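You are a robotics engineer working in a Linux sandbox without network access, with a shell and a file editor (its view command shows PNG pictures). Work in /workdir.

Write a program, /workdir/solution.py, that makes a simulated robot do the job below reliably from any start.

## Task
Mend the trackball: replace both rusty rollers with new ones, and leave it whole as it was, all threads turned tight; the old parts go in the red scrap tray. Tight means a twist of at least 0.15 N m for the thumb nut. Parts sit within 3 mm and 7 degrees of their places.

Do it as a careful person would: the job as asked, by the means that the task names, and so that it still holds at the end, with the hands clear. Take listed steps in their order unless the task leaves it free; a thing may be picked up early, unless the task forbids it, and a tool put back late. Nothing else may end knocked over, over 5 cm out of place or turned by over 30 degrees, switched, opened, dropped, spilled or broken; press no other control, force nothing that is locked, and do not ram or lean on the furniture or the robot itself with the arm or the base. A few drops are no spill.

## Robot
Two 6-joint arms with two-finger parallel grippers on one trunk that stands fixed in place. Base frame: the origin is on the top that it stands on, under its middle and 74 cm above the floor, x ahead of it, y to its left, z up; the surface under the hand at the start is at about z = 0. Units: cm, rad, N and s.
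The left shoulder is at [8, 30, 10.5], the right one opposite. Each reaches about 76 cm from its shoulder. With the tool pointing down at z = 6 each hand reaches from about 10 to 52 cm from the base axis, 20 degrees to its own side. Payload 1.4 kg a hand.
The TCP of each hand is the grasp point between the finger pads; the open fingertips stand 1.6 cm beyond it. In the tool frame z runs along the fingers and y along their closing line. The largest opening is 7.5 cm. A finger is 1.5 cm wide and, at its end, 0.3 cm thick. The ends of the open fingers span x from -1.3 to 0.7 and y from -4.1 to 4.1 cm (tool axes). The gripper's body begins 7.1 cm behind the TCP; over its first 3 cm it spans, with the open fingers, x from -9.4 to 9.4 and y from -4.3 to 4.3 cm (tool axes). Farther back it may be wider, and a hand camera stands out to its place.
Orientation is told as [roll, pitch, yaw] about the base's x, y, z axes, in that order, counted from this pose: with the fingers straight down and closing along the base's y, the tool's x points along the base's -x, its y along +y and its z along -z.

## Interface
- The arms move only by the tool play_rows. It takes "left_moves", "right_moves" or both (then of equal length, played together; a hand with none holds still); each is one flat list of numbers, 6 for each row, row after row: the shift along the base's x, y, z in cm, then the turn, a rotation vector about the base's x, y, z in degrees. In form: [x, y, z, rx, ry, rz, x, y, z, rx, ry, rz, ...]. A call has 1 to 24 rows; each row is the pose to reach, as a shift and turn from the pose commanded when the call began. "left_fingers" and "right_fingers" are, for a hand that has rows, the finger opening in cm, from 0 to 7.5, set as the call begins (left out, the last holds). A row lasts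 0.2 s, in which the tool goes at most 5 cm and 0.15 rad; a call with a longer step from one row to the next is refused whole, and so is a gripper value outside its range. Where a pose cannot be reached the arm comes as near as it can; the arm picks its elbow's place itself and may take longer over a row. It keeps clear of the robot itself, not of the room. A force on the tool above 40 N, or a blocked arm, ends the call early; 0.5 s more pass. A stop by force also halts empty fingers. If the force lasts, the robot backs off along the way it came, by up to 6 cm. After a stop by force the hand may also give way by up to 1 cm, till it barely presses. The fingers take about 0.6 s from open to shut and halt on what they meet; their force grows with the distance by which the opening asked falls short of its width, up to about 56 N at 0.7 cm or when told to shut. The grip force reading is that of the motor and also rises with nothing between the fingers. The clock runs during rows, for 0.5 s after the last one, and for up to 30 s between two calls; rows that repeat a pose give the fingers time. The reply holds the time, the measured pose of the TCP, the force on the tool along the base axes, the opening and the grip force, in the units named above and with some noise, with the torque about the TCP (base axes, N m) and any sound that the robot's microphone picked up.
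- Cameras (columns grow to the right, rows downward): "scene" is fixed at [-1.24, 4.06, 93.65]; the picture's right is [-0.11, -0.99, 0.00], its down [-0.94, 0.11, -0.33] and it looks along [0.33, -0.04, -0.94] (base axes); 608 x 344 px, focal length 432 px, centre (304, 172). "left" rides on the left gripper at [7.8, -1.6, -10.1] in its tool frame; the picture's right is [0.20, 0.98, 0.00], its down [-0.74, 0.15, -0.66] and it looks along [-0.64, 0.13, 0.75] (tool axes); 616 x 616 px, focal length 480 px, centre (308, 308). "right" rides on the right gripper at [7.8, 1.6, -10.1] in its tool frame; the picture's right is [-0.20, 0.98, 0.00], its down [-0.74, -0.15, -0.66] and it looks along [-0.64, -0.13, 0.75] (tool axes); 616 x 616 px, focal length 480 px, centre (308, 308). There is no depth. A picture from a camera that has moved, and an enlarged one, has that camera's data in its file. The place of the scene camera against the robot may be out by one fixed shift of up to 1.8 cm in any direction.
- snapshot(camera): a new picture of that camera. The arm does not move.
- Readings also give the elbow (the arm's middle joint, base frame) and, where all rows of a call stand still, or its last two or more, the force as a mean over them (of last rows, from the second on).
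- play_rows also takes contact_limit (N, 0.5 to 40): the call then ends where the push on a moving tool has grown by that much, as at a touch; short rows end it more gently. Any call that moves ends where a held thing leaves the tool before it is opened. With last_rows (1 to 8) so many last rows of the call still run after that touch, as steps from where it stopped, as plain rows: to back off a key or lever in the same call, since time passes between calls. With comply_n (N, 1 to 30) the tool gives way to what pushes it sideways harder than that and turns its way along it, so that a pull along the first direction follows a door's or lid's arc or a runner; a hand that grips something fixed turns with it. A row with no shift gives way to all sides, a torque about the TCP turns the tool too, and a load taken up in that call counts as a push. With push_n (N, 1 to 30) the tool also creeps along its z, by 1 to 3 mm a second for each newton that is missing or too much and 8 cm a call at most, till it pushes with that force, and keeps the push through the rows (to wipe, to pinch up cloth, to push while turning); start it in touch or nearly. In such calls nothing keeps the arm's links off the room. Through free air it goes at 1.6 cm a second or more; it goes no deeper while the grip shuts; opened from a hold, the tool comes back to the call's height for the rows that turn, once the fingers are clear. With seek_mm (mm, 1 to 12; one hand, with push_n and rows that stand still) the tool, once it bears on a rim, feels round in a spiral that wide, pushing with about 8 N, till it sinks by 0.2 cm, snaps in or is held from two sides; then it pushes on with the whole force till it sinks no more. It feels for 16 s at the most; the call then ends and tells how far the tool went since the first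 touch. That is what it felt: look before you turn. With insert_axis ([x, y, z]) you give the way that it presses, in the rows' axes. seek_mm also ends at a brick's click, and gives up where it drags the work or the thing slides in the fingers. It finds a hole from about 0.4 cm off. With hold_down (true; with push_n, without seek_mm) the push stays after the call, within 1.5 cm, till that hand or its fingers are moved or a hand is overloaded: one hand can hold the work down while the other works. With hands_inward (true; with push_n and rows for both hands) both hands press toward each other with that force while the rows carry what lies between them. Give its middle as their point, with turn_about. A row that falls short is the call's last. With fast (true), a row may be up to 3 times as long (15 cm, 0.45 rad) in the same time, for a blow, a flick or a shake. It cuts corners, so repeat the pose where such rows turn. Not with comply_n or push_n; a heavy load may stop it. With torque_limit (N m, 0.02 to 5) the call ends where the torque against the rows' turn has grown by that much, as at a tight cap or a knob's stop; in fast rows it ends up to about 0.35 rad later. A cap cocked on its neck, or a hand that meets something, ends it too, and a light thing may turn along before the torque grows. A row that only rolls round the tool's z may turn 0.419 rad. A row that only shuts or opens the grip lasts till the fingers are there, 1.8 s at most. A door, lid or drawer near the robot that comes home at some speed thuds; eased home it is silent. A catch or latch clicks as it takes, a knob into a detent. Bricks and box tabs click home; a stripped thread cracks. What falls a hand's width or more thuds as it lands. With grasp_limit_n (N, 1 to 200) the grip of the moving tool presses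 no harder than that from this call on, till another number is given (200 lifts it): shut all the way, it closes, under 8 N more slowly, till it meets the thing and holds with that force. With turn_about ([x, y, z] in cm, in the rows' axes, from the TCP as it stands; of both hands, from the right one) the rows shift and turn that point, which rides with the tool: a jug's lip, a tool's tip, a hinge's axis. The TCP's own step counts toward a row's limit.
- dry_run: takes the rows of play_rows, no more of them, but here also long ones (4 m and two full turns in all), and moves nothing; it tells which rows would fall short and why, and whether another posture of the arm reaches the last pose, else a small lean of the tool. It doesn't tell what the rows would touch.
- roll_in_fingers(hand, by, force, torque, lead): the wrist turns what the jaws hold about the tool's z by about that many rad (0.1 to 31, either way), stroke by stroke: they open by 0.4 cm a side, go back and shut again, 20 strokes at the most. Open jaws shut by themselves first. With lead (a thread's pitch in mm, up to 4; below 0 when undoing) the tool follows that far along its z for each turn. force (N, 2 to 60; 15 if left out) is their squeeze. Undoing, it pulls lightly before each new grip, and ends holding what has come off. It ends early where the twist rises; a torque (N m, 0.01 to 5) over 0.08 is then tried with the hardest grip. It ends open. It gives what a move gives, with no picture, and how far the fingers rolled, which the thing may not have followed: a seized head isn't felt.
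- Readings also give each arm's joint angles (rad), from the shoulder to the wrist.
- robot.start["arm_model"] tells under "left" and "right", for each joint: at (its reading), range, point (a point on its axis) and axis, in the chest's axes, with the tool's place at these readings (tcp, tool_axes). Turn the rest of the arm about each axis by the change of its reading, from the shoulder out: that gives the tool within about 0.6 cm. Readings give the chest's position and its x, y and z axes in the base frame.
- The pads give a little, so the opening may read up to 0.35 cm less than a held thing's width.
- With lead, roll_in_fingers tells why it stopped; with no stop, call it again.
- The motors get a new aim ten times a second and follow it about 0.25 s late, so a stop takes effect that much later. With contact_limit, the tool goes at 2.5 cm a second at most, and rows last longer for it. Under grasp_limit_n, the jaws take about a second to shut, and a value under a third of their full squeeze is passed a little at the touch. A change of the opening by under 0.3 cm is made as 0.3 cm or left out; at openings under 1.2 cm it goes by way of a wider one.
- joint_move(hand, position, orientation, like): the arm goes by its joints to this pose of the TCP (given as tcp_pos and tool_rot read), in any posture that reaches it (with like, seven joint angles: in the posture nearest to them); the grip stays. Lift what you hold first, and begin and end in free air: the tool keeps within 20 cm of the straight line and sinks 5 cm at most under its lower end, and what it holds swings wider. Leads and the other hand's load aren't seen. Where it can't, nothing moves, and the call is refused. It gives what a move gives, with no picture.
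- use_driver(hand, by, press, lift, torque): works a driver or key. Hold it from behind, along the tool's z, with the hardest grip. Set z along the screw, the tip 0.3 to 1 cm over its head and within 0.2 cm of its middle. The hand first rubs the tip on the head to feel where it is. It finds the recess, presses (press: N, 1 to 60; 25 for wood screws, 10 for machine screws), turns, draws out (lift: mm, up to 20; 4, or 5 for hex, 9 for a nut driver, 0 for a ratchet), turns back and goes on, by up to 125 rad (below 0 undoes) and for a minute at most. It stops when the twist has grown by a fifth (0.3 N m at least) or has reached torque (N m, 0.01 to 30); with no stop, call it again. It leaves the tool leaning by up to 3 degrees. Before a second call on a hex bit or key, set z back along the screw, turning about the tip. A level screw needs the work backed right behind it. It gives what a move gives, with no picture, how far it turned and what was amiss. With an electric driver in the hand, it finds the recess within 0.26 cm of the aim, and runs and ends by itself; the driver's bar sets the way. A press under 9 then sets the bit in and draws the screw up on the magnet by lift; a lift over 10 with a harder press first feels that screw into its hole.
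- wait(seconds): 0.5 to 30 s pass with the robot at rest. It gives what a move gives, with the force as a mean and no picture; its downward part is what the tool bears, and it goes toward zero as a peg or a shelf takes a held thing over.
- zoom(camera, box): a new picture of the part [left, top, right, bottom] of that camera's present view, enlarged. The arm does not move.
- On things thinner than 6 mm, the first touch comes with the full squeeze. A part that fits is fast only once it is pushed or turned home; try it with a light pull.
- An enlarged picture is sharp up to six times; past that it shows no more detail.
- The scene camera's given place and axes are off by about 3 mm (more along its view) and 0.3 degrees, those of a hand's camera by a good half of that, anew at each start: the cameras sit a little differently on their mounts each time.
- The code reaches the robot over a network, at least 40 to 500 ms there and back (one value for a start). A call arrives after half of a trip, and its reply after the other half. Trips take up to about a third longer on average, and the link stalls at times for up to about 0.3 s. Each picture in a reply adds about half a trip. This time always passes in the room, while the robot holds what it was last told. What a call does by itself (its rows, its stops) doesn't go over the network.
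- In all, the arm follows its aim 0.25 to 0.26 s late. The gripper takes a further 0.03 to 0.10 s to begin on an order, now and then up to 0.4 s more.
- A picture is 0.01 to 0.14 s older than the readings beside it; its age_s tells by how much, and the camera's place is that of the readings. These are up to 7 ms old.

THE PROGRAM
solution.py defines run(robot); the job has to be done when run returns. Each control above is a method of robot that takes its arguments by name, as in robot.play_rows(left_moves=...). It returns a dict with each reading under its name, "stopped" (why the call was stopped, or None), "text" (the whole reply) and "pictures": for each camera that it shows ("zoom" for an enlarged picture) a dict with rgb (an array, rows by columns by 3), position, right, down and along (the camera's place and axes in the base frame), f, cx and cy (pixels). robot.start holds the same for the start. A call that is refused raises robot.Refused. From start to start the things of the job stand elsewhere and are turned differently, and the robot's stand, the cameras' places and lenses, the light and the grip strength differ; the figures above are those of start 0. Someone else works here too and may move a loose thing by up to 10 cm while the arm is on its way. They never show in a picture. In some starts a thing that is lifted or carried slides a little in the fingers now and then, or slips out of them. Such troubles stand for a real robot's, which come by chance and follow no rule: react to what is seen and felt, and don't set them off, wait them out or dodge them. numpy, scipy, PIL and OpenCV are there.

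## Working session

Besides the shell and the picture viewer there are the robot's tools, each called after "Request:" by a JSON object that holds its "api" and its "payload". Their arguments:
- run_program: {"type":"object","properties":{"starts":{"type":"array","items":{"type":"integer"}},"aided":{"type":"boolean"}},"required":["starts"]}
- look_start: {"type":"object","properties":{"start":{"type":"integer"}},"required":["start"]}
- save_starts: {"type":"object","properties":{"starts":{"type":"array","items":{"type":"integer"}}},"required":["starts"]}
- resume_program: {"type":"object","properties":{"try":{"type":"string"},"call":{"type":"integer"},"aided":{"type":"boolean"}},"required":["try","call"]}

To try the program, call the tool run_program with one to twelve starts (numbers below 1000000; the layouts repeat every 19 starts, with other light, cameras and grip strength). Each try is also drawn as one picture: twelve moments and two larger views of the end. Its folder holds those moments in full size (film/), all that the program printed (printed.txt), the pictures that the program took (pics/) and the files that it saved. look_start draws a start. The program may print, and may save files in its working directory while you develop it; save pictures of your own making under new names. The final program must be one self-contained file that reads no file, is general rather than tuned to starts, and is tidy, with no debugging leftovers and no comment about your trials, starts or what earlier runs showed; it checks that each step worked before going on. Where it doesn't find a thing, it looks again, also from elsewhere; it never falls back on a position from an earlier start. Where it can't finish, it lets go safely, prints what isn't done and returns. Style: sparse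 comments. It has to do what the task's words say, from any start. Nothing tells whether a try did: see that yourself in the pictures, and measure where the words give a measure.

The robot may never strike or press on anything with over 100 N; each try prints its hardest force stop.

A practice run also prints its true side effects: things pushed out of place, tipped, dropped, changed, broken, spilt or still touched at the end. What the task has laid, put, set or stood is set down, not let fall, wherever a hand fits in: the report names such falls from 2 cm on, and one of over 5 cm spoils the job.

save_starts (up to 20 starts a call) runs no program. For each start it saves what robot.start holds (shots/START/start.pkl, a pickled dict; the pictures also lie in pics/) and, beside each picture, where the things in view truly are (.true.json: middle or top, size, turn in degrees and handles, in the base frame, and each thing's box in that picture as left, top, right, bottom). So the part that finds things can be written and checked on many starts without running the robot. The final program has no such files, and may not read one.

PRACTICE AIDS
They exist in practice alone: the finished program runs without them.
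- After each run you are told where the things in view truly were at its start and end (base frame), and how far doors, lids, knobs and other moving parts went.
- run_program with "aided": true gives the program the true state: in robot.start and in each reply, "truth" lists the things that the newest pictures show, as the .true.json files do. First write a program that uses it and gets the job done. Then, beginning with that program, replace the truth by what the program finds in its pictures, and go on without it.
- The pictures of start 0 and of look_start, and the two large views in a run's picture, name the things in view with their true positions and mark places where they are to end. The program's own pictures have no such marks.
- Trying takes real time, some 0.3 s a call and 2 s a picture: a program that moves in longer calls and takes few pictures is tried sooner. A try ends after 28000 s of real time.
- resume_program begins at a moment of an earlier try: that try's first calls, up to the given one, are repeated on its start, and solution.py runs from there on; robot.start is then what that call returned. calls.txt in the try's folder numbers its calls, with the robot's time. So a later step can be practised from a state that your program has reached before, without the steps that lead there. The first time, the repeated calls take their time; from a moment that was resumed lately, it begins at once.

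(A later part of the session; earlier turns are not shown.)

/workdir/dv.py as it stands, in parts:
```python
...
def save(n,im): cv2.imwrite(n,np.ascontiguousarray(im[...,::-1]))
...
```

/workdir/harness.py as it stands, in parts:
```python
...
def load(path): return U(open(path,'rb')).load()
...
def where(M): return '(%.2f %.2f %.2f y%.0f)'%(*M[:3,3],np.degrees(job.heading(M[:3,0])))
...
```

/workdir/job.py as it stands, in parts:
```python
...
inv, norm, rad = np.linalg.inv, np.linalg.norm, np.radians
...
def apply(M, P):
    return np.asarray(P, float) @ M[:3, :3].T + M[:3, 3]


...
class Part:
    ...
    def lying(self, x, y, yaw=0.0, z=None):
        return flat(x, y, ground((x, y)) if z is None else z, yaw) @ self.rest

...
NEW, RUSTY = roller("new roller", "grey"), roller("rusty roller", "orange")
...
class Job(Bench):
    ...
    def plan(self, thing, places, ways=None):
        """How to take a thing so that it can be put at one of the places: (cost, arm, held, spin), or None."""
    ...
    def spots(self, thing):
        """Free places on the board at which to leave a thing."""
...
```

Request:
{"api": "run_program", "payload": {"starts": [200,201,202,203,204,205,206,207,208,209,210]}}

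```text
start 200: the program ran to its end; ended at 1642 s after 696 calls; force stops 0; side effects: none; picture: runs/047_start200/film.png
truly, at the start (base frame, cm): new roller middle [22.5, 6.1, 2.3], turned -23.0 degrees; new roller middle [16.0, -12.2, 1.1], turned -127.0 degrees; ball middle [36.3, 7.6, 4.9], turned -90.0 degrees; trackball cover middle [36.3, 7.6, 5.7], turned -90.0 degrees; thumb nut middle [31.3, 12.6, 6.9], turned -90.0 degrees; thumb nut middle [41.3, 2.6, 6.9], turned -90.0 degrees; red scrap tray top [44.8, -15.4, 1.8], turned 90.0 degrees; scrap tray middle [44.8, -15.4, 2.7], turned -90.0 degrees; trackball base middle [36.3, 7.6, 4.2], turned -90.0 degrees; trackball project board middle [36.3, 7.6, 1.6], turned -90.0 degrees; monitor plug middle [35.1, 55.3, 0.6], turned -90.0 degrees; trackball leaflet middle [61.3, 7.6, 13.3], turned -90.0 degrees; monitor plug middle [35.1, 59.5, 0.6], turned -90.0 degrees; patch lead middle [25.5, 57.5, 0.3]; phono plug middle [34.8, 62.3, 0.6], turned -90.0 degrees; phono plug middle [34.8, 66.5, 0.6], turned -90.0 degrees
truly, at the end (base frame, cm): new roller middle [7.1, -1.4, 1.1], turned -113.0 degrees; new roller middle [39.6, 6.9, 3.6], turned -90.0 degrees; ball middle [45.3, 21.6, 4.7], turned -60.0 degrees; trackball cover middle [34.2, 23.6, 3.1], turned -90.0 degrees; thumb nut middle [24.3, 13.5, 2.0], turned 144.0 degrees; thumb nut middle [32.8, -1.2, 2.5], turned -96.0 degrees; rusty roller middle [44.7, -18.7, 2.9], turned -179.0 degrees; rusty roller middle [44.7, -13.2, 2.8], turned -177.0 degrees; red scrap tray top [44.8, -15.4, 1.8], turned 90.0 degrees; patch lead middle [25.5, 57.5, 0.3]; phono plug middle [34.8, 62.3, 0.6], turned -90.0 degrees;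 patch lead middle [25.5, 64.4, 0.3]; scrap tray middle [44.8, -15.4, 2.7], turned -90.0 degrees; phono plug middle [34.8, 66.5, 0.6], turned -90.0 degrees; trackball base middle [36.3, 7.6, 4.2], turned -90.0 degrees; trackball project board middle [36.3, 7.6, 1.6], turned -90.0 degrees
Mishap: the arm was stopped on its way
Mishap: the arm was stopped on its way
Mishap: a new roller is not where it was
Mishap: a new roller is not where it was
Mishap: a new roller is not where it was
Mishap: a new roller is not where it was
Mishap: a new roller is not where it was
Mishap: a new roller is not where it was
Mishap: a new roller is not where it was
Not done: fitting the new rollers; putting the ball back; putting the cover back; turning the nuts on tight; checking the scrap tray

start 201: the program ran to its end; ended at 1060 s after 788 calls; force stops 0; side effects: none; picture: runs/047_start201/film.png
truly, at the start (base frame, cm): new roller middle [30.8, 9.2, 2.4], turned 80.0 degrees; new roller middle [20.1, -15.6, 1.8], turned 132.0 degrees; ball middle [36.3, -2.4, 4.9], turned -90.0 degrees; trackball cover middle [36.3, -2.4, 5.7], turned -90.0 degrees; thumb nut middle [31.3, 2.6, 6.9], turned -90.0 degrees; thumb nut middle [41.3, -7.4, 6.9], turned -90.0 degrees; red scrap tray top [44.8, -25.4, 1.8], turned 90.0 degrees; scrap tray middle [44.8, -25.4, 2.7], turned -90.0 degrees; monitor plug middle [35.1, 45.3, 0.6], turned -90.0 degrees; trackball base middle [36.3, -2.4, 4.2], turned -90.0 degrees; trackball project board middle [36.3, -2.4, 1.6], turned -90.0 degrees; patch lead middle [25.5, 54.4, 0.3]; trackball leaflet middle [62.4, 0.1, 13.3], turned -90.0 degrees
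truly, at the end (base frame, cm): new roller middle [35.7, 0.9, 3.6], turned -179.0 degrees; ball middle [36.4, -2.4, 4.9], turned -44.0 degrees; trackball cover middle [36.4, -2.5, 5.7], turned -90.0 degrees; thumb nut middle [31.3, 2.6, 6.9], turned 122.0 degrees; thumb nut middle [41.4, -7.4, 6.9], turned 88.0 degrees; rusty roller middle [44.6, -28.3, 2.9], turned 180.0 degrees; rusty roller middle [44.7, -23.1, 2.9], turned -177.0 degrees; red scrap tray top [44.8, -25.4, 1.8], turned 90.0 degrees; patch lead middle [25.5, 47.5, 0.3]; monitor plug middle [35.1, 45.3, 0.6], turned -90.0 degrees; patch lead middle [25.5, 54.4, 0.3]; phono plug middle [34.8, 52.3, 0.6], turned -90.0 degrees; scrap tray middle [44.8, -25.4, 2.7], turned -90.0 degrees; trackball base middle [36.3, -2.4, 4.2], turned -90.0 degrees; trackball project board middle [36.3, -2.4, 1.6], turned -90.0 degrees
Mishap: the arm was stopped on its way
Mishap: the hand was stopped on its way down
The trackball is mended.

start 202: the program ran to its end; ended at 1013 s after 749 calls; force stops 0; side effects: none; picture: runs/047_start202/film.png
truly, at the start (base frame, cm): new roller middle [20.1, -13.6, 1.8], turned -136.0 degrees; new roller middle [30.4, -27.1, 2.4], turned 155.0 degrees; ball middle [36.3, 2.6, 4.9], turned -90.0 degrees; trackball cover middle [36.3, 2.6, 5.7], turned -90.0 degrees; thumb nut middle [31.3, 7.6, 6.9], turned -90.0 degrees; thumb nut middle [41.3, -2.4, 6.9], turned -90.0 degrees; red scrap tray top [42.1, -15.5, 1.8], turned -80.0 degrees; scrap tray middle [42.1, -15.5, 2.7], turned 100.0 degrees; trackball base middle [36.3, 2.6, 4.2], turned -90.0 degrees; trackball project board middle [36.3, 2.6, 1.6], turned -90.0 degrees; trackball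 leaflet middle [61.3, 2.6, 13.3], turned -90.0 degrees
truly, at the end (base frame, cm): ball middle [36.3, 2.6, 4.9], turned -45.0 degrees; trackball cover middle [36.3, 2.6, 5.7], turned -91.0 degrees; thumb nut middle [31.3, 7.6, 6.9], turned 41.0 degrees; thumb nut middle [41.2, -2.5, 6.9], turned -10.0 degrees; rusty roller middle [42.5, -18.6, 2.9], turned -169.0 degrees; rusty roller middle [41.6, -12.9, 2.9], turned -169.0 degrees; red scrap tray top [42.1, -15.5, 1.8], turned -80.0 degrees; scrap tray middle [42.1, -15.5, 2.7], turned 100.0 degrees; trackball base middle [36.3, 2.6, 4.2], turned -91.0 degrees; trackball project board middle [36.3, 2.6, 1.6], turned -90.0 degrees
Mishap: a thumb nut is not where it was
The trackball is mended.

start 203: the program ran to its end; ended at 1154 s after 777 calls; force stops 0; side effects: none; picture: runs/047_start203/film.png
truly, at the start (base frame, cm): new roller middle [19.4, -7.4, 1.7], turned -138.0 degrees; new roller middle [24.2, -17.9, 2.4], turned -14.0 degrees; ball middle [36.3, 7.6, 4.9], turned -90.0 degrees; trackball cover middle [36.3, 7.6, 5.7], turned -90.0 degrees; thumb nut middle [31.3, 12.6, 6.9], turned -90.0 degrees; thumb nut middle [41.3, 2.6, 6.9], turned -90.0 degrees; red scrap tray top [44.8, -15.4, 1.8], turned 90.0 degrees; scrap tray middle [44.8, -15.4, 2.7], turned -90.0 degrees; trackball base middle [36.3, 7.6, 4.2], turned -90.0 degrees; trackball project board middle [36.3, 7.6, 1.6], turned -90.0 degrees; trackball leaflet middle [61.3, 7.6, 13.3], turned -90.0 degrees; patch lead middle [25.5, 64.4, 0.3]
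truly, at the end (base frame, cm): new roller middle [39.6, 6.8, 3.6], turned -90.0 degrees; ball middle [36.3, 7.6, 4.9], turned -47.0 degrees; trackball cover middle [36.3, 7.6, 5.7], turned -90.0 degrees; thumb nut middle [31.3, 12.6, 6.9], turned 66.0 degrees; thumb nut middle [41.3, 2.5, 6.9], turned 69.0 degrees; rusty roller middle [44.9, -18.3, 2.9], turned 179.0 degrees; rusty roller middle [44.8, -12.7, 2.9], turned -179.0 degrees; red scrap tray top [44.8, -15.4, 1.8], turned 90.0 degrees; patch lead middle [25.5, 57.5, 0.3]; scrap tray middle [44.8, -15.4, 2.7], turned -90.0 degrees; trackball base middle [36.3, 7.6, 4.2], turned -90.0 degrees; trackball project board middle [36.3, 7.6, 1.6], turned -90.0 degrees
Mishap: a new roller is not where it was
The trackball is mended.

start 204: the program ran to its end; ended at 1115 s after 735 calls; force stops 0; side effects: none; picture: runs/047_start204/film.png
truly, at the start (base frame, cm): new roller middle [22.1, -14.0, 2.4], turned -101.0 degrees; new roller middle [31.3, -8.2, 2.4], turned 51.0 degrees; ball middle [36.3, 7.6, 4.9], turned -90.0 degrees; trackball cover middle [36.3, 7.6, 5.7], turned -90.0 degrees; thumb nut middle [31.3, 12.6, 6.9], turned -90.0 degrees; thumb nut middle [41.3, 2.6, 6.9], turned -90.0 degrees; red scrap tray top [44.8, -15.4, 1.8], turned 90.0 degrees; scrap tray middle [44.8, -15.4, 2.7], turned -90.0 degrees; trackball base middle [36.3, 7.6, 4.2], turned -90.0 degrees; trackball project board middle [36.3, 7.6, 1.6], turned -90.0 degrees; monitor plug middle [35.1, 55.3, 0.6], turned -90.0 degrees; monitor plug middle [35.1, 59.5, 0.6], turned -90.0 degrees; trackball leaflet middle [62.1, 5.2, 13.3], turned -89.0 degrees; patch lead middle [25.5, 57.5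, 0.3]; phono plug middle [34.8, 62.3, 0.6], turned -90.0 degrees; phono plug middle [34.8, 66.5, 0.6], turned -90.0 degrees
truly, at the end (base frame, cm): new roller middle [39.7, 6.9, 3.6], turned -90.0 degrees; ball middle [36.3, 7.6, 4.9], turned -106.0 degrees; trackball cover middle [36.4, 7.6, 5.7], turned -90.0 degrees; thumb nut middle [31.3, 12.6, 6.9], turned 51.0 degrees; thumb nut middle [41.3, 2.5, 6.9], turned -2.0 degrees; rusty roller middle [44.7, -18.6, 2.9], turned -178.0 degrees; rusty roller middle [44.8, -12.7, 2.9], turned -179.0 degrees; red scrap tray top [44.8, -15.4, 1.8], turned 90.0 degrees; patch lead middle [25.5, 57.5, 0.3]; monitor plug middle [35.1, 59.5, 0.6], turned -90.0 degrees; phono plug middle [34.8, 62.3, 0.6], turned -90.0 degrees; patch lead middle [25.5, 64.4, 0.3]; scrap tray middle [44.8, -15.4, 2.7], turned -90.0 degrees; phono plug middle [34.8, 66.5, 0.6], turned -90.0 degrees; trackball base middle [36.3, 7.6, 4.2], turned -90.0 degrees; trackball project board middle [36.3, 7.6, 1.6], turned -90.0 degrees
The trackball is mended.

start 205: the program ran to its end; ended at 1285 s after 844 calls; force stops 0; side effects: none; picture: runs/047_start205/film.png
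truly, at the start (base frame, cm): new roller middle [32.9, 18.6, 2.4], turned -33.0 degrees; new roller middle [11.6, 8.2, 1.1], turned -146.0 degrees; ball middle [31.3, 7.6, 4.9], turned -90.0 degrees; trackball cover middle [31.3, 7.6, 5.7], turned -90.0 degrees; thumb nut middle [26.3, 12.6, 6.9], turned -90.0 degrees; thumb nut middle [36.3, 2.6, 6.9], turned -90.0 degrees; red scrap tray top [39.8, -15.4, 1.8], turned 90.0 degrees; scrap tray middle [39.8, -15.4, 2.7], turned -90.0 degrees; trackball base middle [31.3, 7.6, 4.2], turned -90.0 degrees; trackball project board middle [31.3, 7.6, 1.6], turned -90.0 degrees; trackball leaflet middle [56.9, 8.9, 13.3], turned -90.0 degrees; monitor plug middle [30.1, 59.5, 0.6], turned -90.0 degrees; patch lead middle [20.5, 57.5, 0.3]
truly, at the end (base frame, cm): new roller middle [30.6, 10.9, 3.6], turned -180.0 degrees; new roller middle [34.6, 6.9, 3.6], turned -90.0 degrees; ball middle [31.3, 7.6, 4.9], turned -89.0 degrees; trackball cover middle [31.3, 7.6, 5.7], turned -90.0 degrees; thumb nut middle [26.3, 12.6, 6.9], turned 38.0 degrees; thumb nut middle [36.3, 2.6, 6.9], turned 84.0 degrees; rusty roller middle [39.9, -18.7, 2.9], turned -177.0 degrees; rusty roller middle [39.8, -12.7, 2.9], turned 180.0 degrees; red scrap tray top [39.8, -15.4, 1.8], turned 90.0 degrees; scrap tray middle [39.8, -15.4, 2.7], turned -90.0 degrees; trackball base middle [31.3, 7.6, 4.2], turned -90.0 degrees; trackball project board middle [31.3, 7.6, 1.6], turned -90.0 degrees; trackball leaflet middle [56.9, 8.9, 13.3], turned -90.0 degrees
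Mishap: a cover is not where it was
The trackball is mended.

start 206: the program ran to its end; ended at 980 s after 700 calls; force stops 0; side effects: none; picture: runs/047_start206/film.png
truly, at the start (base frame, cm): new roller middle [19.8, -6.8, 1.8], turned 150.0 degrees; new roller middle [32.2, -28.9, 2.4], turned -41.0 degrees; ball middle [36.3, -2.4, 4.9], turned -90.0 degrees; trackball cover middle [36.3, -2.4, 5.7], turned -90.0 degrees; thumb nut middle [31.3, 2.6, 6.9], turned -90.0 degrees; thumb nut middle [41.3, -7.4, 6.9], turned -90.0 degrees; red scrap tray top [43.9, -24.8, 1.8], turned -77.0 degrees; scrap tray middle [43.9, -24.8, 2.7], turned 103.0 degrees; trackball base middle [36.3, -2.4, 4.2], turned -90.0 degrees; trackball project board middle [36.3, -2.4, 1.6], turned -90.0 degrees; trackball leaflet middle [62.2, -2.0, 13.3], turned -90.0 degrees
truly, at the end (base frame, cm): ball middle [36.3, -2.4, 4.9], turned -90.0 degrees; trackball cover middle [36.2, -2.4, 5.7], turned -91.0 degrees; thumb nut middle [31.3, 2.6, 6.9], turned 100.0 degrees; thumb nut middle [41.2, -7.5, 6.9], turned 78.0 degrees; rusty roller middle [43.2, -22.2, 2.9], turned -168.0 degrees; rusty roller middle [44.6, -27.7, 2.9], turned -166.0 degrees; red scrap tray top [43.9, -24.8, 1.8], turned -77.0 degrees; scrap tray middle [43.9, -24.8, 2.7], turned 103.0 degrees; trackball base middle [36.3, -2.4, 4.2], turned -91.0 degrees; trackball project board middle [36.3, -2.4, 1.6], turned -90.0 degrees
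The trackball is mended.

start 207: the program ran to its end; ended at 969 s after 722 calls; force stops 0; side effects: none; picture: runs/047_start207/film.png
truly, at the start (base frame, cm): new roller middle [24.7, 2.1, 2.4], turned 42.0 degrees; new roller middle [40.7, -1.6, 2.4], turned 180.0 degrees; ball middle [36.3, 7.6, 4.9], turned -90.0 degrees; trackball cover middle [36.3, 7.6, 5.7], turned -90.0 degrees; thumb nut middle [31.3, 12.6, 6.9], turned -90.0 degrees; thumb nut middle [41.3, 2.6, 6.9], turned -90.0 degrees; red scrap tray top [44.8, -15.4, 1.8], turned 90.0 degrees; scrap tray middle [44.8, -15.4, 2.7], turned -90.0 degrees; trackball base middle [36.3, 7.6, 4.2], turned -90.0 degrees; trackball project board middle [36.3, 7.6, 1.6], turned -90.0 degrees; trackball leaflet middle [61.3, 7.6, 13.3], turned -90.0 degrees; monitor plug middle [35.1, 59.5, 0.6], turned -90.0 degrees; patch lead middle [25.5, 57.5, 0.3]; phono plug middle [34.8, 62.3, 0.6], turned -90.0 degrees; phono plug middle [34.8, 66.5, 0.6], turned -90.0 degrees; patch lead middle [25.5, 64.4, 0.3]
truly, at the end (base frame, cm): ball middle [36.3, 7.6, 4.9], turned -45.0 degrees; trackball cover middle [36.4, 7.6, 5.7], turned -90.0 degrees; thumb nut middle [31.3, 12.6, 6.9], turned 80.0 degrees; thumb nut middle [41.3, 2.6, 6.9], turned 27.0 degrees; rusty roller middle [44.6, -18.4, 2.9], turned 179.0 degrees; rusty roller middle [44.8, -12.7, 2.9], turned 180.0 degrees; red scrap tray top [44.8, -15.4, 1.8], turned 90.0 degrees; patch lead middle [25.5, 64.4, 0.3]; scrap tray middle [44.8, -15.4, 2.7], turned -90.0 degrees; trackball base middle [36.3, 7.6, 4.2], turned -90.0 degrees; trackball project board middle [36.3, 7.6, 1.6], turned -90.0 degrees
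The trackball is mended.

start 208: the program ran to its end; ended at 1224 s after 763 calls; force stops 0; side effects: none; picture: runs/047_start208/film.png
truly, at the start (base frame, cm): new roller middle [17.6, 7.0, 2.2], turned 168.0 degrees; new roller middle [32.4, -3.0, 2.4], turned -4.0 degrees; ball middle [31.3, 7.6, 4.9], turned -90.0 degrees; trackball cover middle [31.3, 7.6, 5.7], turned -90.0 degrees; thumb nut middle [26.3, 12.6, 6.9], turned -90.0 degrees; thumb nut middle [36.3, 2.6, 6.9], turned -90.0 degrees; red scrap tray top [29.8, -21.6, 1.8], turned 179.0 degrees; scrap tray middle [29.8, -21.6, 2.7], turned -1.0 degrees; trackball base middle [31.3, 7.6, 4.2], turned -90.0 degrees; trackball project board middle [31.3, 7.6, 1.6], turned -90.0 degrees; trackball leaflet middle [56.7, 9.8, 13.3], turned -91.0 degrees
truly, at the end (base frame, cm): new roller middle [34.6, 6.9, 3.6], turned -90.0 degrees; new roller middle [30.6, 11.0, 3.6], turned -180.0 degrees; ball middle [31.3, 7.6, 4.9], turned -90.0 degrees; trackball cover middle [31.4, 7.7, 5.7], turned -90.0 degrees; thumb nut middle [36.3, 2.6, 6.9], turned 58.0 degrees; rusty roller middle [32.7, -23.5, 2.9], turned 178.0 degrees; rusty roller middle [26.9, -20.2, 2.8], turned 178.0 degrees; red scrap tray top [29.8, -21.8, 1.8], turned 178.0 degrees; scrap tray middle [29.8, -21.8, 2.7], turned -2.0 degrees; trackball base middle [31.3, 7.6, 4.2], turned -90.0 degrees; trackball project board middle [31.3, 7.6, 1.6], turned -90.0 degrees; trackball leaflet middle [56.7, 9.8, 13.3], turned -91.0 degrees
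The trackball is mended.

start 209: the program ran to its end; ended at 987 s after 708 calls; force stops 0; side effects: none; picture: runs/047_start209/film.png
truly, at the start (base frame, cm): new roller middle [26.2, 14.1, 2.4], turned 5.0 degrees; new roller middle [34.4, -24.6, 2.4], turned -56.0 degrees; ball middle [36.3, 2.6, 4.9], turned -90.0 degrees; trackball cover middle [36.3, 2.6, 5.7], turned -90.0 degrees; thumb nut middle [31.3, 7.6, 6.9], turned -90.0 degrees; thumb nut middle [41.3, -2.4, 6.9], turned -90.0 degrees; red scrap tray top [22.2, -24.5, 1.8], turned 132.0 degrees; scrap tray middle [22.2, -24.5, 2.7], turned -48.0 degrees; trackball base middle [36.3, 2.6, 4.2], turned -90.0 degrees; trackball project board middle [36.3, 2.6, 1.6], turned -90.0 degrees; patch lead middle [25.5, 52.5, 0.3]; trackball leaflet middle [61.3, 2.6, 13.3], turned -90.0 degrees; phono plug middle [34.8, 61.5, 0.6], turned -90.0 degrees; patch lead middle [25.5, 59.4, 0.3]
truly, at the end (base frame, cm): new roller middle [35.6, 5.9, 3.6], turned 180.0 degrees; ball middle [36.3, 2.6, 4.9], turned -46.0 degrees; trackball cover middle [36.3, 2.6, 5.7], turned -90.0 degrees; thumb nut middle [31.3, 7.6, 6.9], turned 88.0 degrees; thumb nut middle [41.3, -2.5, 6.9], turned 73.0 degrees; rusty roller middle [24.2, -27.0, 2.9], turned -137.0 degrees; rusty roller middle [23.1, -23.6, 2.9], turned -138.0 degrees; red scrap tray top [22.2, -24.5, 1.8], turned 132.0 degrees; scrap tray middle [22.2, -24.5, 2.7], turned -48.0 degrees; patch lead middle [25.5, 52.5, 0.3]; trackball base middle [36.3, 2.6, 4.2], turned -90.0 degrees; trackball project board middle [36.3, 2.6, 1.6], turned -90.0 degrees
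The trackball is mended.

start 210: the program ran to its end; ended at 1062 s after 722 calls; force stops 0; side effects: none; picture: runs/047_start210/film.png
truly, at the start (base frame, cm): new roller middle [21.3, -19.5, 2.5], turned -147.0 degrees; new roller middle [19.0, 0.2, 2.4], turned -11.0 degrees; ball middle [31.3, 7.6, 4.9], turned -90.0 degrees; trackball cover middle [31.3, 7.6, 5.7], turned -90.0 degrees; thumb nut middle [26.3, 12.6, 6.9], turned -90.0 degrees; thumb nut middle [36.3, 2.6, 6.9], turned -90.0 degrees; red scrap tray top [39.8, -15.4, 1.8], turned 90.0 degrees; scrap tray middle [39.8, -15.4, 2.7], turned -90.0 degrees; trackball base middle [31.3, 7.6, 4.2], turned -90.0 degrees; trackball project board middle [31.3, 7.6, 1.6], turned -90.0 degrees; trackball leaflet middle [57.1, 9.7, 13.3], turned -90.0 degrees; monitor plug middle [30.1, 55.3, 0.6], turned -90.0 degrees; monitor plug middle [30.1, 59.5, 0.6], turned -90.0 degrees; patch lead middle [20.5, 57.5, 0.3]; phono plug middle [29.8, 62.3, 0.6], turned -90.0 degrees; phono plug middle [29.8, 66.5, 0.6], turned -90.0 degrees
truly, at the end (base frame, cm): new roller middle [34.6, 7.0, 3.6], turned -90.0 degrees; new roller middle [30.5, 11.0, 3.6], turned 180.0 degrees; ball middle [31.3, 7.7, 4.9], turned -46.0 degrees; trackball cover middle [31.3, 7.7, 5.7], turned -90.0 degrees; thumb nut middle [26.3, 12.7, 6.9], turned 64.0 degrees; thumb nut middle [36.2, 2.6, 6.9], turned 70.0 degrees; rusty roller middle [39.9, -18.9, 2.9], turned -179.0 degrees; rusty roller middle [40.0, -12.9, 2.9], turned -180.0 degrees; red scrap tray top [39.8, -15.4, 1.8], turned 90.0 degrees; scrap tray middle [39.8, -15.4, 2.7], turned -90.0 degrees; phono plug middle [29.8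, 66.5, 0.6], turned -90.0 degrees; trackball base middle [31.3, 7.7, 4.2], turned -90.0 degrees; trackball project board middle [31.3, 7.6, 1.6], turned -90.0 degrees; trackball leaflet middle [57.1, 9.7, 13.3], turned -90.0 degrees
The trackball is mended.
```

View /workdir/runs/047_start200/film.png

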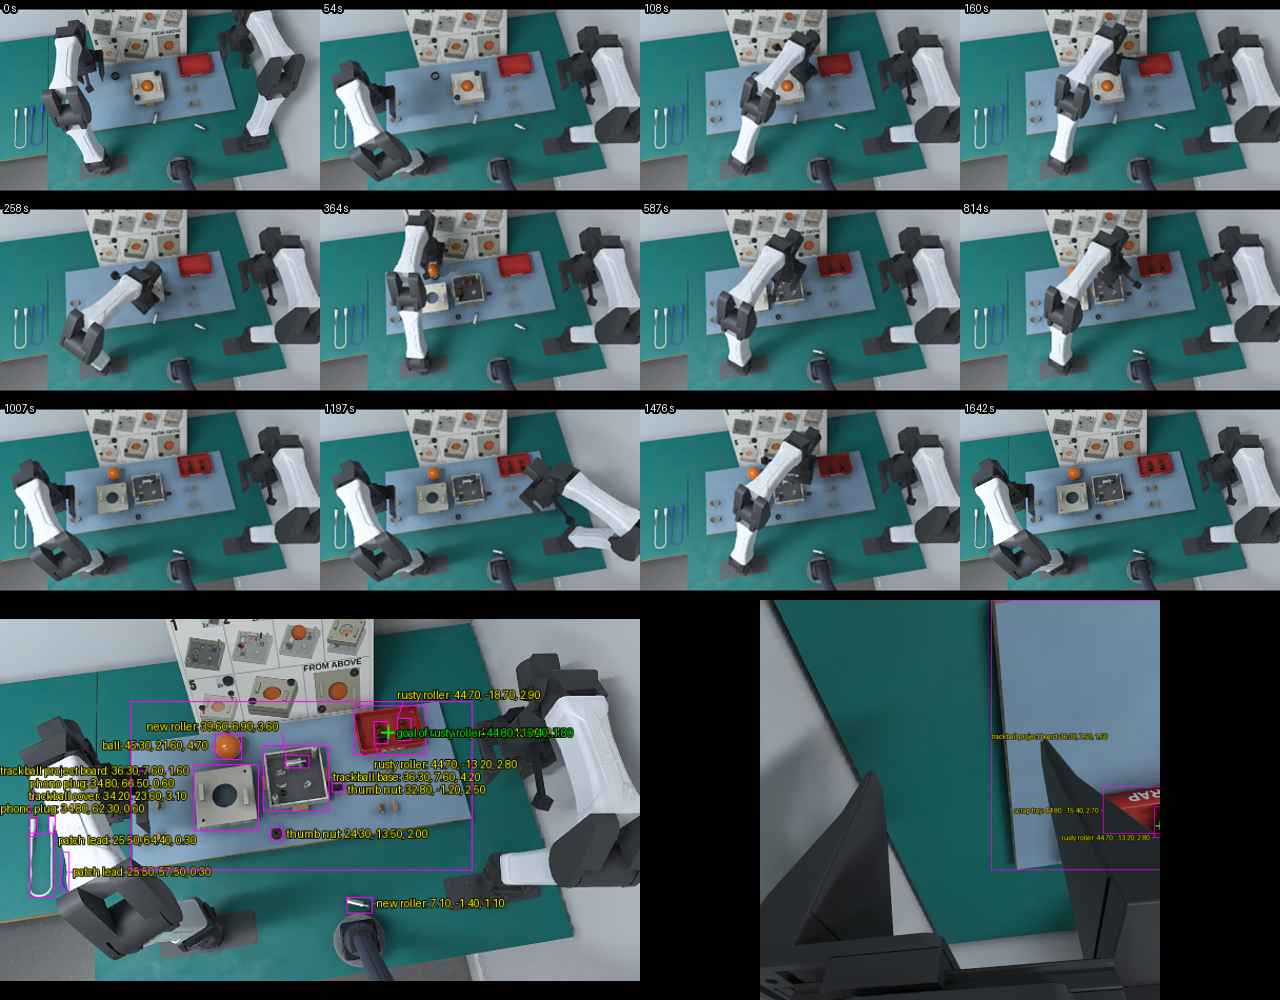

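```bash
cd /workdir && ls runs/047_start200 | head; head -5 runs/047_start200/calls.txt | cut -c1-300; grep -n -i "stop\|reach\|block" runs/047_start200/calls.txt | cut -c1-300 | head -20; sed -n 1,60p harness.py
```

```text
calls.txt
film
film.png
pics
printed.txt
solution.py
1 2.1 s play_rows
2 4.5 s play_rows
3 8.8 s play_rows
4 8.9 s snapshot
5 12.0 s play_rows
import pickle, numpy as np, cv2, os, sys, time, io, functools
import job, dv
np.set_printoptions(precision=2,suppress=True,linewidth=170)
class Rec:
    """Wraps the robot: counts calls, keeps replies."""
    def __init__(s,robot,n=0):
        s.r=robot; s.start=robot.start; s.Refused=robot.Refused; s.n=n; s.log=[]; s.t=0
    def __getattr__(s,name):
        f=getattr(s.r,name)
        def call(**kw):
            s.n+=1
            r=f(**kw); s.t=r.get('time',s.t)
            s.log.append((s.n,name,kw,{k:v for k,v in r.items() if k!='pictures'}))
            ex=[l for l in r['text'].split('\n') if not l.startswith(('left_','right_','chest','time','stops so far')) and 'allow a turn' not in l]
            if name not in('snapshot','zoom') and (ex or r['stopped']): say('!!',name,r['stopped'],' | '.join(ex)[:300])
            return r
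        return call
REC=[None]; LOG=[None]
def say(*a):
    if LOG[0] is None: LOG[0]=open('trace.txt','a',buffering=1)
    print('#%d'%(REC[0].n if REC[0] else 0),*a,file=LOG[0])
def named():
    out={}
    for k,v in vars(job).items():
        if isinstance(v,job.Part): out[k]=v; out[k+'.shape']=v.shape
        elif isinstance(v,job.Shape): out[k]=v
    for k in ('CRADLES','INSIDE'):
        for i,x in enumerate(getattr(job,k)): out['%s%d'%(k,i)]=x[0]
    out['IDLER0']=job.IDLER[0]
    return out
class P(pickle.Pickler):
    def persistent_id(s,o):
        if isinstance(o,Rec): return 'robot'
        if isinstance(o,(job.Part,job.Shape)):
            for k,v in named().items():
                if v is o: return k
class U(pickle.Unpickler):
    def persistent_load(s,k): return REC[0] if k=='robot' else named()[k]
def dump(o,path): P(open(path,'wb')).dump(o)
def load(path): return U(open(path,'rb')).load()
SEQ=[0]
def keep(tag,**things):
    def strip(v):
        if isinstance(v,job.View):
            return dict(view=1,png=cv2.imencode('.png',v.rgb)[1],f=v.f,middle=v.middle,pose=v.pose.copy(),free=cv2.imencode('.png',v.free)[1],screens=[(s,M) for s,M,_ in v.screens.items])
        if isinstance(v,(list,tuple)): return [strip(x) for x in v]
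        return v
    dump({k:strip(v) for k,v in things.items()},'k%04d_%s.pkl'%(REC[0].n,tag))
def unstrip(v):
    if isinstance(v,dict) and 'png' in v:
        P=v['pose']; w=job.View(dict(rgb=cv2.imdecode(v['png'],-1),f=v['f'],cx=v['middle'][0]+.5,cy=v['middle'][1]+.5,position=P[:3,3],right=P[:3,0],down=P[:3,1],along=P[:3,2]))
        w.free=cv2.imdecode(v['free'],-1); w.screens=job.Group(v['screens']); return w
    if isinstance(v,list): return [unstrip(x) for x in v]
    return v
def fetch(path): return {k:unstrip(v) for k,v in load(path).items()}
def checkpoint(name,state):
    dump((REC[0].n,state),'cp_%s.pkl'%name); say('CHECKPOINT',name,'t=%.0f'%REC[0].t)
def restore(path,robot):
    REC[0]=Rec(robot); REC[0].start=dict(robot.start,pictures=robot.snapshot(camera='scene')['pictures']) if robot else None; n,state=load(path); REC[0].n=n; [t.__dict__.setdefault('fallen',False) for t in state[1].things]; return state
D=np.r_[1,1,1,57.3,57.3,57.3]
```

```bash
cd /workdir && ls runs/047_start200/pics | wc -l; ls runs/047_start200/pics | head -400 | grep png | tr '\n' ' ' | cut -c1-3500; cat mont.py; cat runs/047_start200/pics/$(ls runs/047_start200/pics | grep json | sed -n 20p)
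```

```text
504
000_left.png 000_right.png 000_scene.png 005_left.png 007_left.png 010_left.png 012_left.png 015_zoom.png 016_zoom.png 017_zoom.png 018_zoom.png 019_zoom.png 020_zoom.png 023_right.png 025_right.png 028_right.png 030_right.png 034_left.png 039_right.png 043_left.png 048_left.png 055_left.png 060_left.png 065_left.png 070_left.png 077_left.png 084_left.png 090_left.png 094_left.png 101_left.png 106_left.png 112_left.png 118_left.png 122_left.png 123_left.png 128_left.png 130_left.png 136_left.png 140_right.png 144_left.png 148_left.png 153_left.png 157_left.png 162_left.png 166_left.png 171_left.png 175_left.png 180_left.png 183_left.png 189_left.png 193_left.png 199_left.png 203_left.png 208_left.png 210_left.png 214_left.png 216_left.png 220_left.png 223_left.png 227_left.png 229_left.png 235_left.png 237_left.png 242_left.png 244_left.png 246_left.png 249_left.png 254_left.png 257_left.png 262_left.png 266_left.png 270_right.png 274_right.png 278_right.png 284_right.png 286_right.png 289_right.png 293_right.png 295_right.png 297_right.png 307_right.png 319_right.png 321_right.png 323_right.png 328_right.png 330_right.png 335_right.png 338_right.png 344_right.png 347_right.png 358_right.png 367_right.png 375_right.png 380_right.png 382_right.png 387_right.png 389_right.png 398_right.png 400_right.png 406_right.png 408_right.png 410_right.png 412_zoom.png 413_zoom.png 414_zoom.png 415_zoom.png 416_zoom.png 417_zoom.png 420_left.png 423_right.png 426_left.png 428_left.png 432_right.png 435_left.png 437_left.png 440_right.png 444_left.png 446_left.png 448_left.png 451_left.png 453_left.png 456_left.png 458_zoom.png 459_zoom.png 460_zoom.png 461_zoom.png 462_zoom.png 463_zoom.png 465_left.png 469_right.png 472_left.png 474_left.png 477_right.png 481_left.png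 483_left.png 486_right.png 489_left.png 491_left.png 494_left.png 497_left.png 499_left.png 501_zoom.png 502_zoom.png 503_zoom.png 504_zoom.png 505_zoom.png 506_zoom.png 508_left.png 512_right.png 515_left.png 517_left.png 520_right.png 523_left.png 526_left.png 529_right.png 532_left.png 534_left.png 536_left.png 538_left.png 541_left.png 544_left.png 546_left.png 548_zoom.png 549_zoom.png 550_zoom.png 551_zoom.png 552_zoom.png 553_zoom.png 555_left.png 558_right.png 562_left.png 564_left.png 566_left.png 569_right.png 572_left.png 575_right.png 579_left.png 581_left.png 583_left.png 585_left.png 588_left.png 590_left.png 592_left.png 594_zoom.png 595_zoom.png 596_zoom.png 597_zoom.png 598_zoom.png 599_zoom.png 602_left.png 605_right.png 608_left.png 610_left.png 613_right.png 616_left.png 618_left.png 622_right.png 625_left.png 627_left.png 629_left.png 
import sys
from PIL import Image, ImageDraw
# usage: mont.py out cols width files...
out,cols,w=sys.argv[1],int(sys.argv[2]),int(sys.argv[3]); fs=sys.argv[4:]
ims=[Image.open(f).convert('RGB') for f in fs]
ims=[im.resize((w,int(im.height*w/im.width)),Image.LANCZOS) for im in ims]
rows=[ims[i:i+cols] for i in range(0,len(ims),cols)]
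H=sum(max(i.height for i in r) for r in rows)
M=Image.new('RGB',(w*cols,H)); y=0; k=0; D=ImageDraw.Draw(M)
for r in rows:
    for j,im in enumerate(r):
        M.paste(im,(j*w,y)); D.text((j*w+3,y+2),fs[k].split('/')[-1][:-4],fill=(255,255,0)); k+=1
    y+=max(i.height for i in r)
M.save(out)
{"position": [33.17, 6.74, 19.72], "right": [0.4362, 0.8992, -0.0365], "down": [0.6215, -0.2716, 0.7348], "along": [0.6508, -0.3432, -0.6773], "f": 479.9, "cx": 308.0, "cy": 308.0, "age_s": 0.04}
```

```bash
cd /workdir && P=runs/047_start200/pics && python mont.py v/m.png 5 300 $(for n in 344 347 358 367 375 380 382 387 389 398 400 406 408 410; do echo $P/${n}_right.png; done) $P/412_zoom.png
```

```text
(no output)
```

View /workdir/v/m.png

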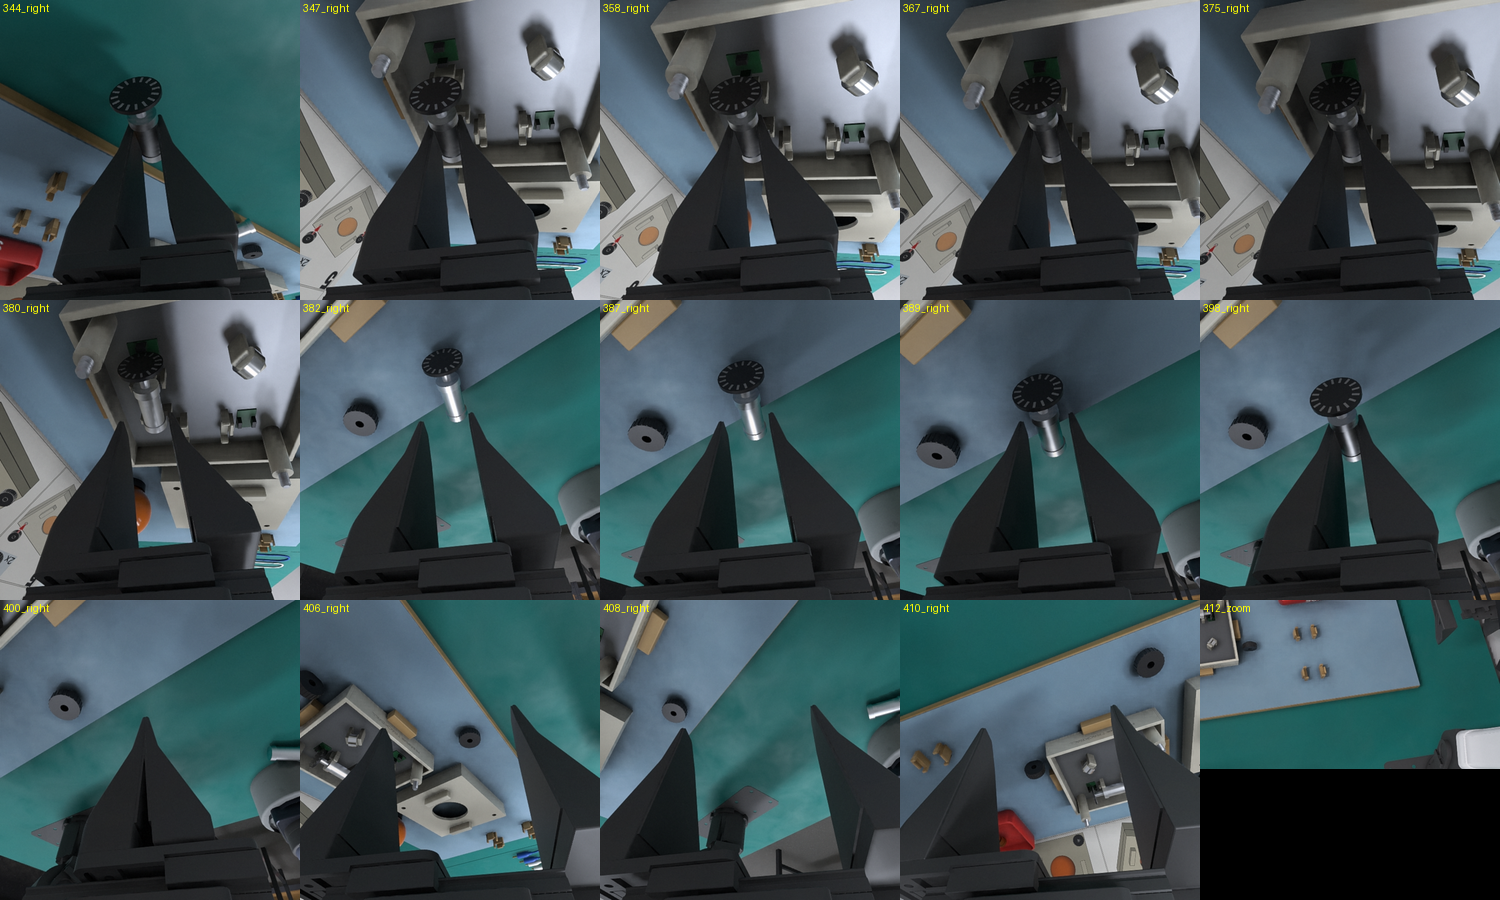

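```bash
cd /workdir && P=runs/047_start200/pics && python mont.py v/m.png 3 500 $(for n in 412 413 414 415 416 417; do echo $P/${n}_zoom.png; done) $P/420_left.png $P/423_right.png $P/426_left.png $P/444_left.png $P/446_left.png $P/456_left.png; cat runs/047_start200/pics/415_zoom.json; ls runs/047_start200/film
```

```text
{"position": [-2.74, 7.57, 95.22], "right": [-0.1521, -0.9884, 0.0], "down": [-0.9333, 0.1436, -0.3291], "along": [0.3253, -0.0501, -0.9443], "f": 1263.6, "cx": 357.8, "cy": 290.2, "age_s": 0.019}00_0s.png
01_54s.png
02_108s.png
03_160s.png
04_258s.png
05_364s.png
06_587s.png
07_814s.png
08_1007s.png
09_1197s.png
10_1476s.png
11_1642s.png
```

View /workdir/v/m.png

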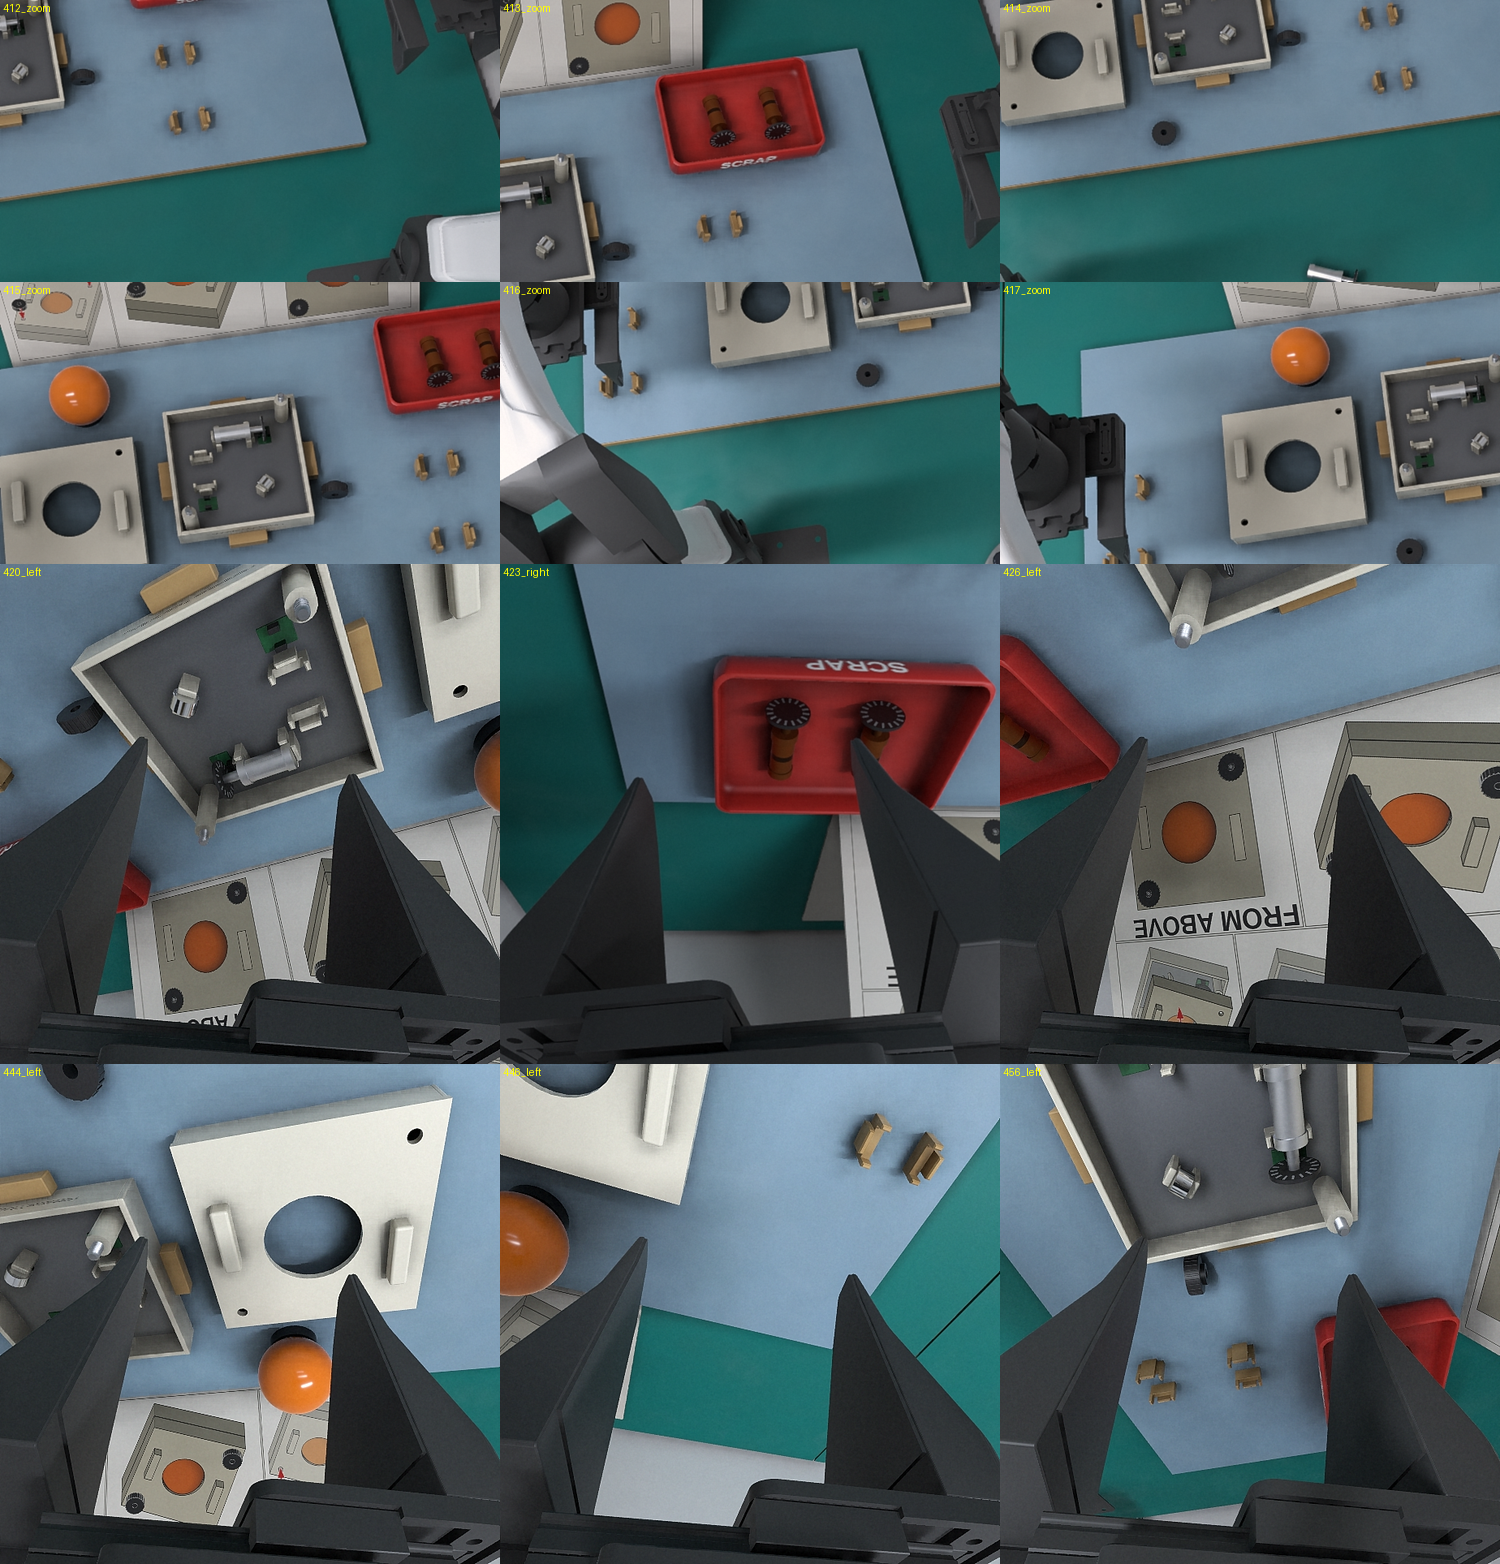

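```bash
cd /workdir && cat > t28.py <<'EOF'
from harness import *
from job import *
import glob
n,(k,j)=load('runs/045_start124/cp_12.pkl')
B=j.arms[1].stand; print(where(inv(B)))
t=j.new[0]
for x in (3,5,7,9,11,13):
    row=[]
    for y in (-20,-14,-8,-4,-1.4,2,5,9,15,20):
        ok=0
        if np.hypot(x,y)<6.5: row.append('  -'); continue
        for yaw in range(0,360,45):
            p=apply(B,(x,y,0)); t.pose=NEW.lying(p[0],p[1],rad(yaw+22)); t.seated=False; t.tried=[]
            ok+=j.plan(t,j.spots(t)) is not None
        row.append('%3d'%ok)
    print(x,*row,flush=True)
print(j.arms[1].range)
EOF
time python t28.py; python - <<'EOF'
from PIL import Image
im=Image.open('/workdir/runs/047_start200/film/11_1642s.png'); print(im.size)
w,h=im.size
im.crop((int(w*.42),int(h*.68),int(w*.72),h)).resize((900,int(900*(h*.32)/(w*.3))),Image.LANCZOS).save('/workdir/v/a.png')
EOF
python mont.py v/m.png 2 700 v/a.png runs/047_start200/pics/408_right.png
```

```text
(37.03 7.23 -0.11 y-1)
3   0   8   4   -   -   -   -   6   8   0
5   0   8   7   -   -   -   4   8   8   0
7   0   8   8   5   3   2   5   8   8   0
9   0   8   8   8   5   7   8   8   8   0
11   0   8   8   8   8   8   8   8   8   2
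13   5   8   8   8   8   8   8   8   8   8
[[-2.58  3.02]
 [-1.54  2.06]
 [ 0.03  3.05]
 [-1.54  1.54]
 [ 0.03  3.11]
 [-2.06  2.06]]
(640, 400)
real	5m3.276s
user	4m56.015s
sys	0m6.130s
```

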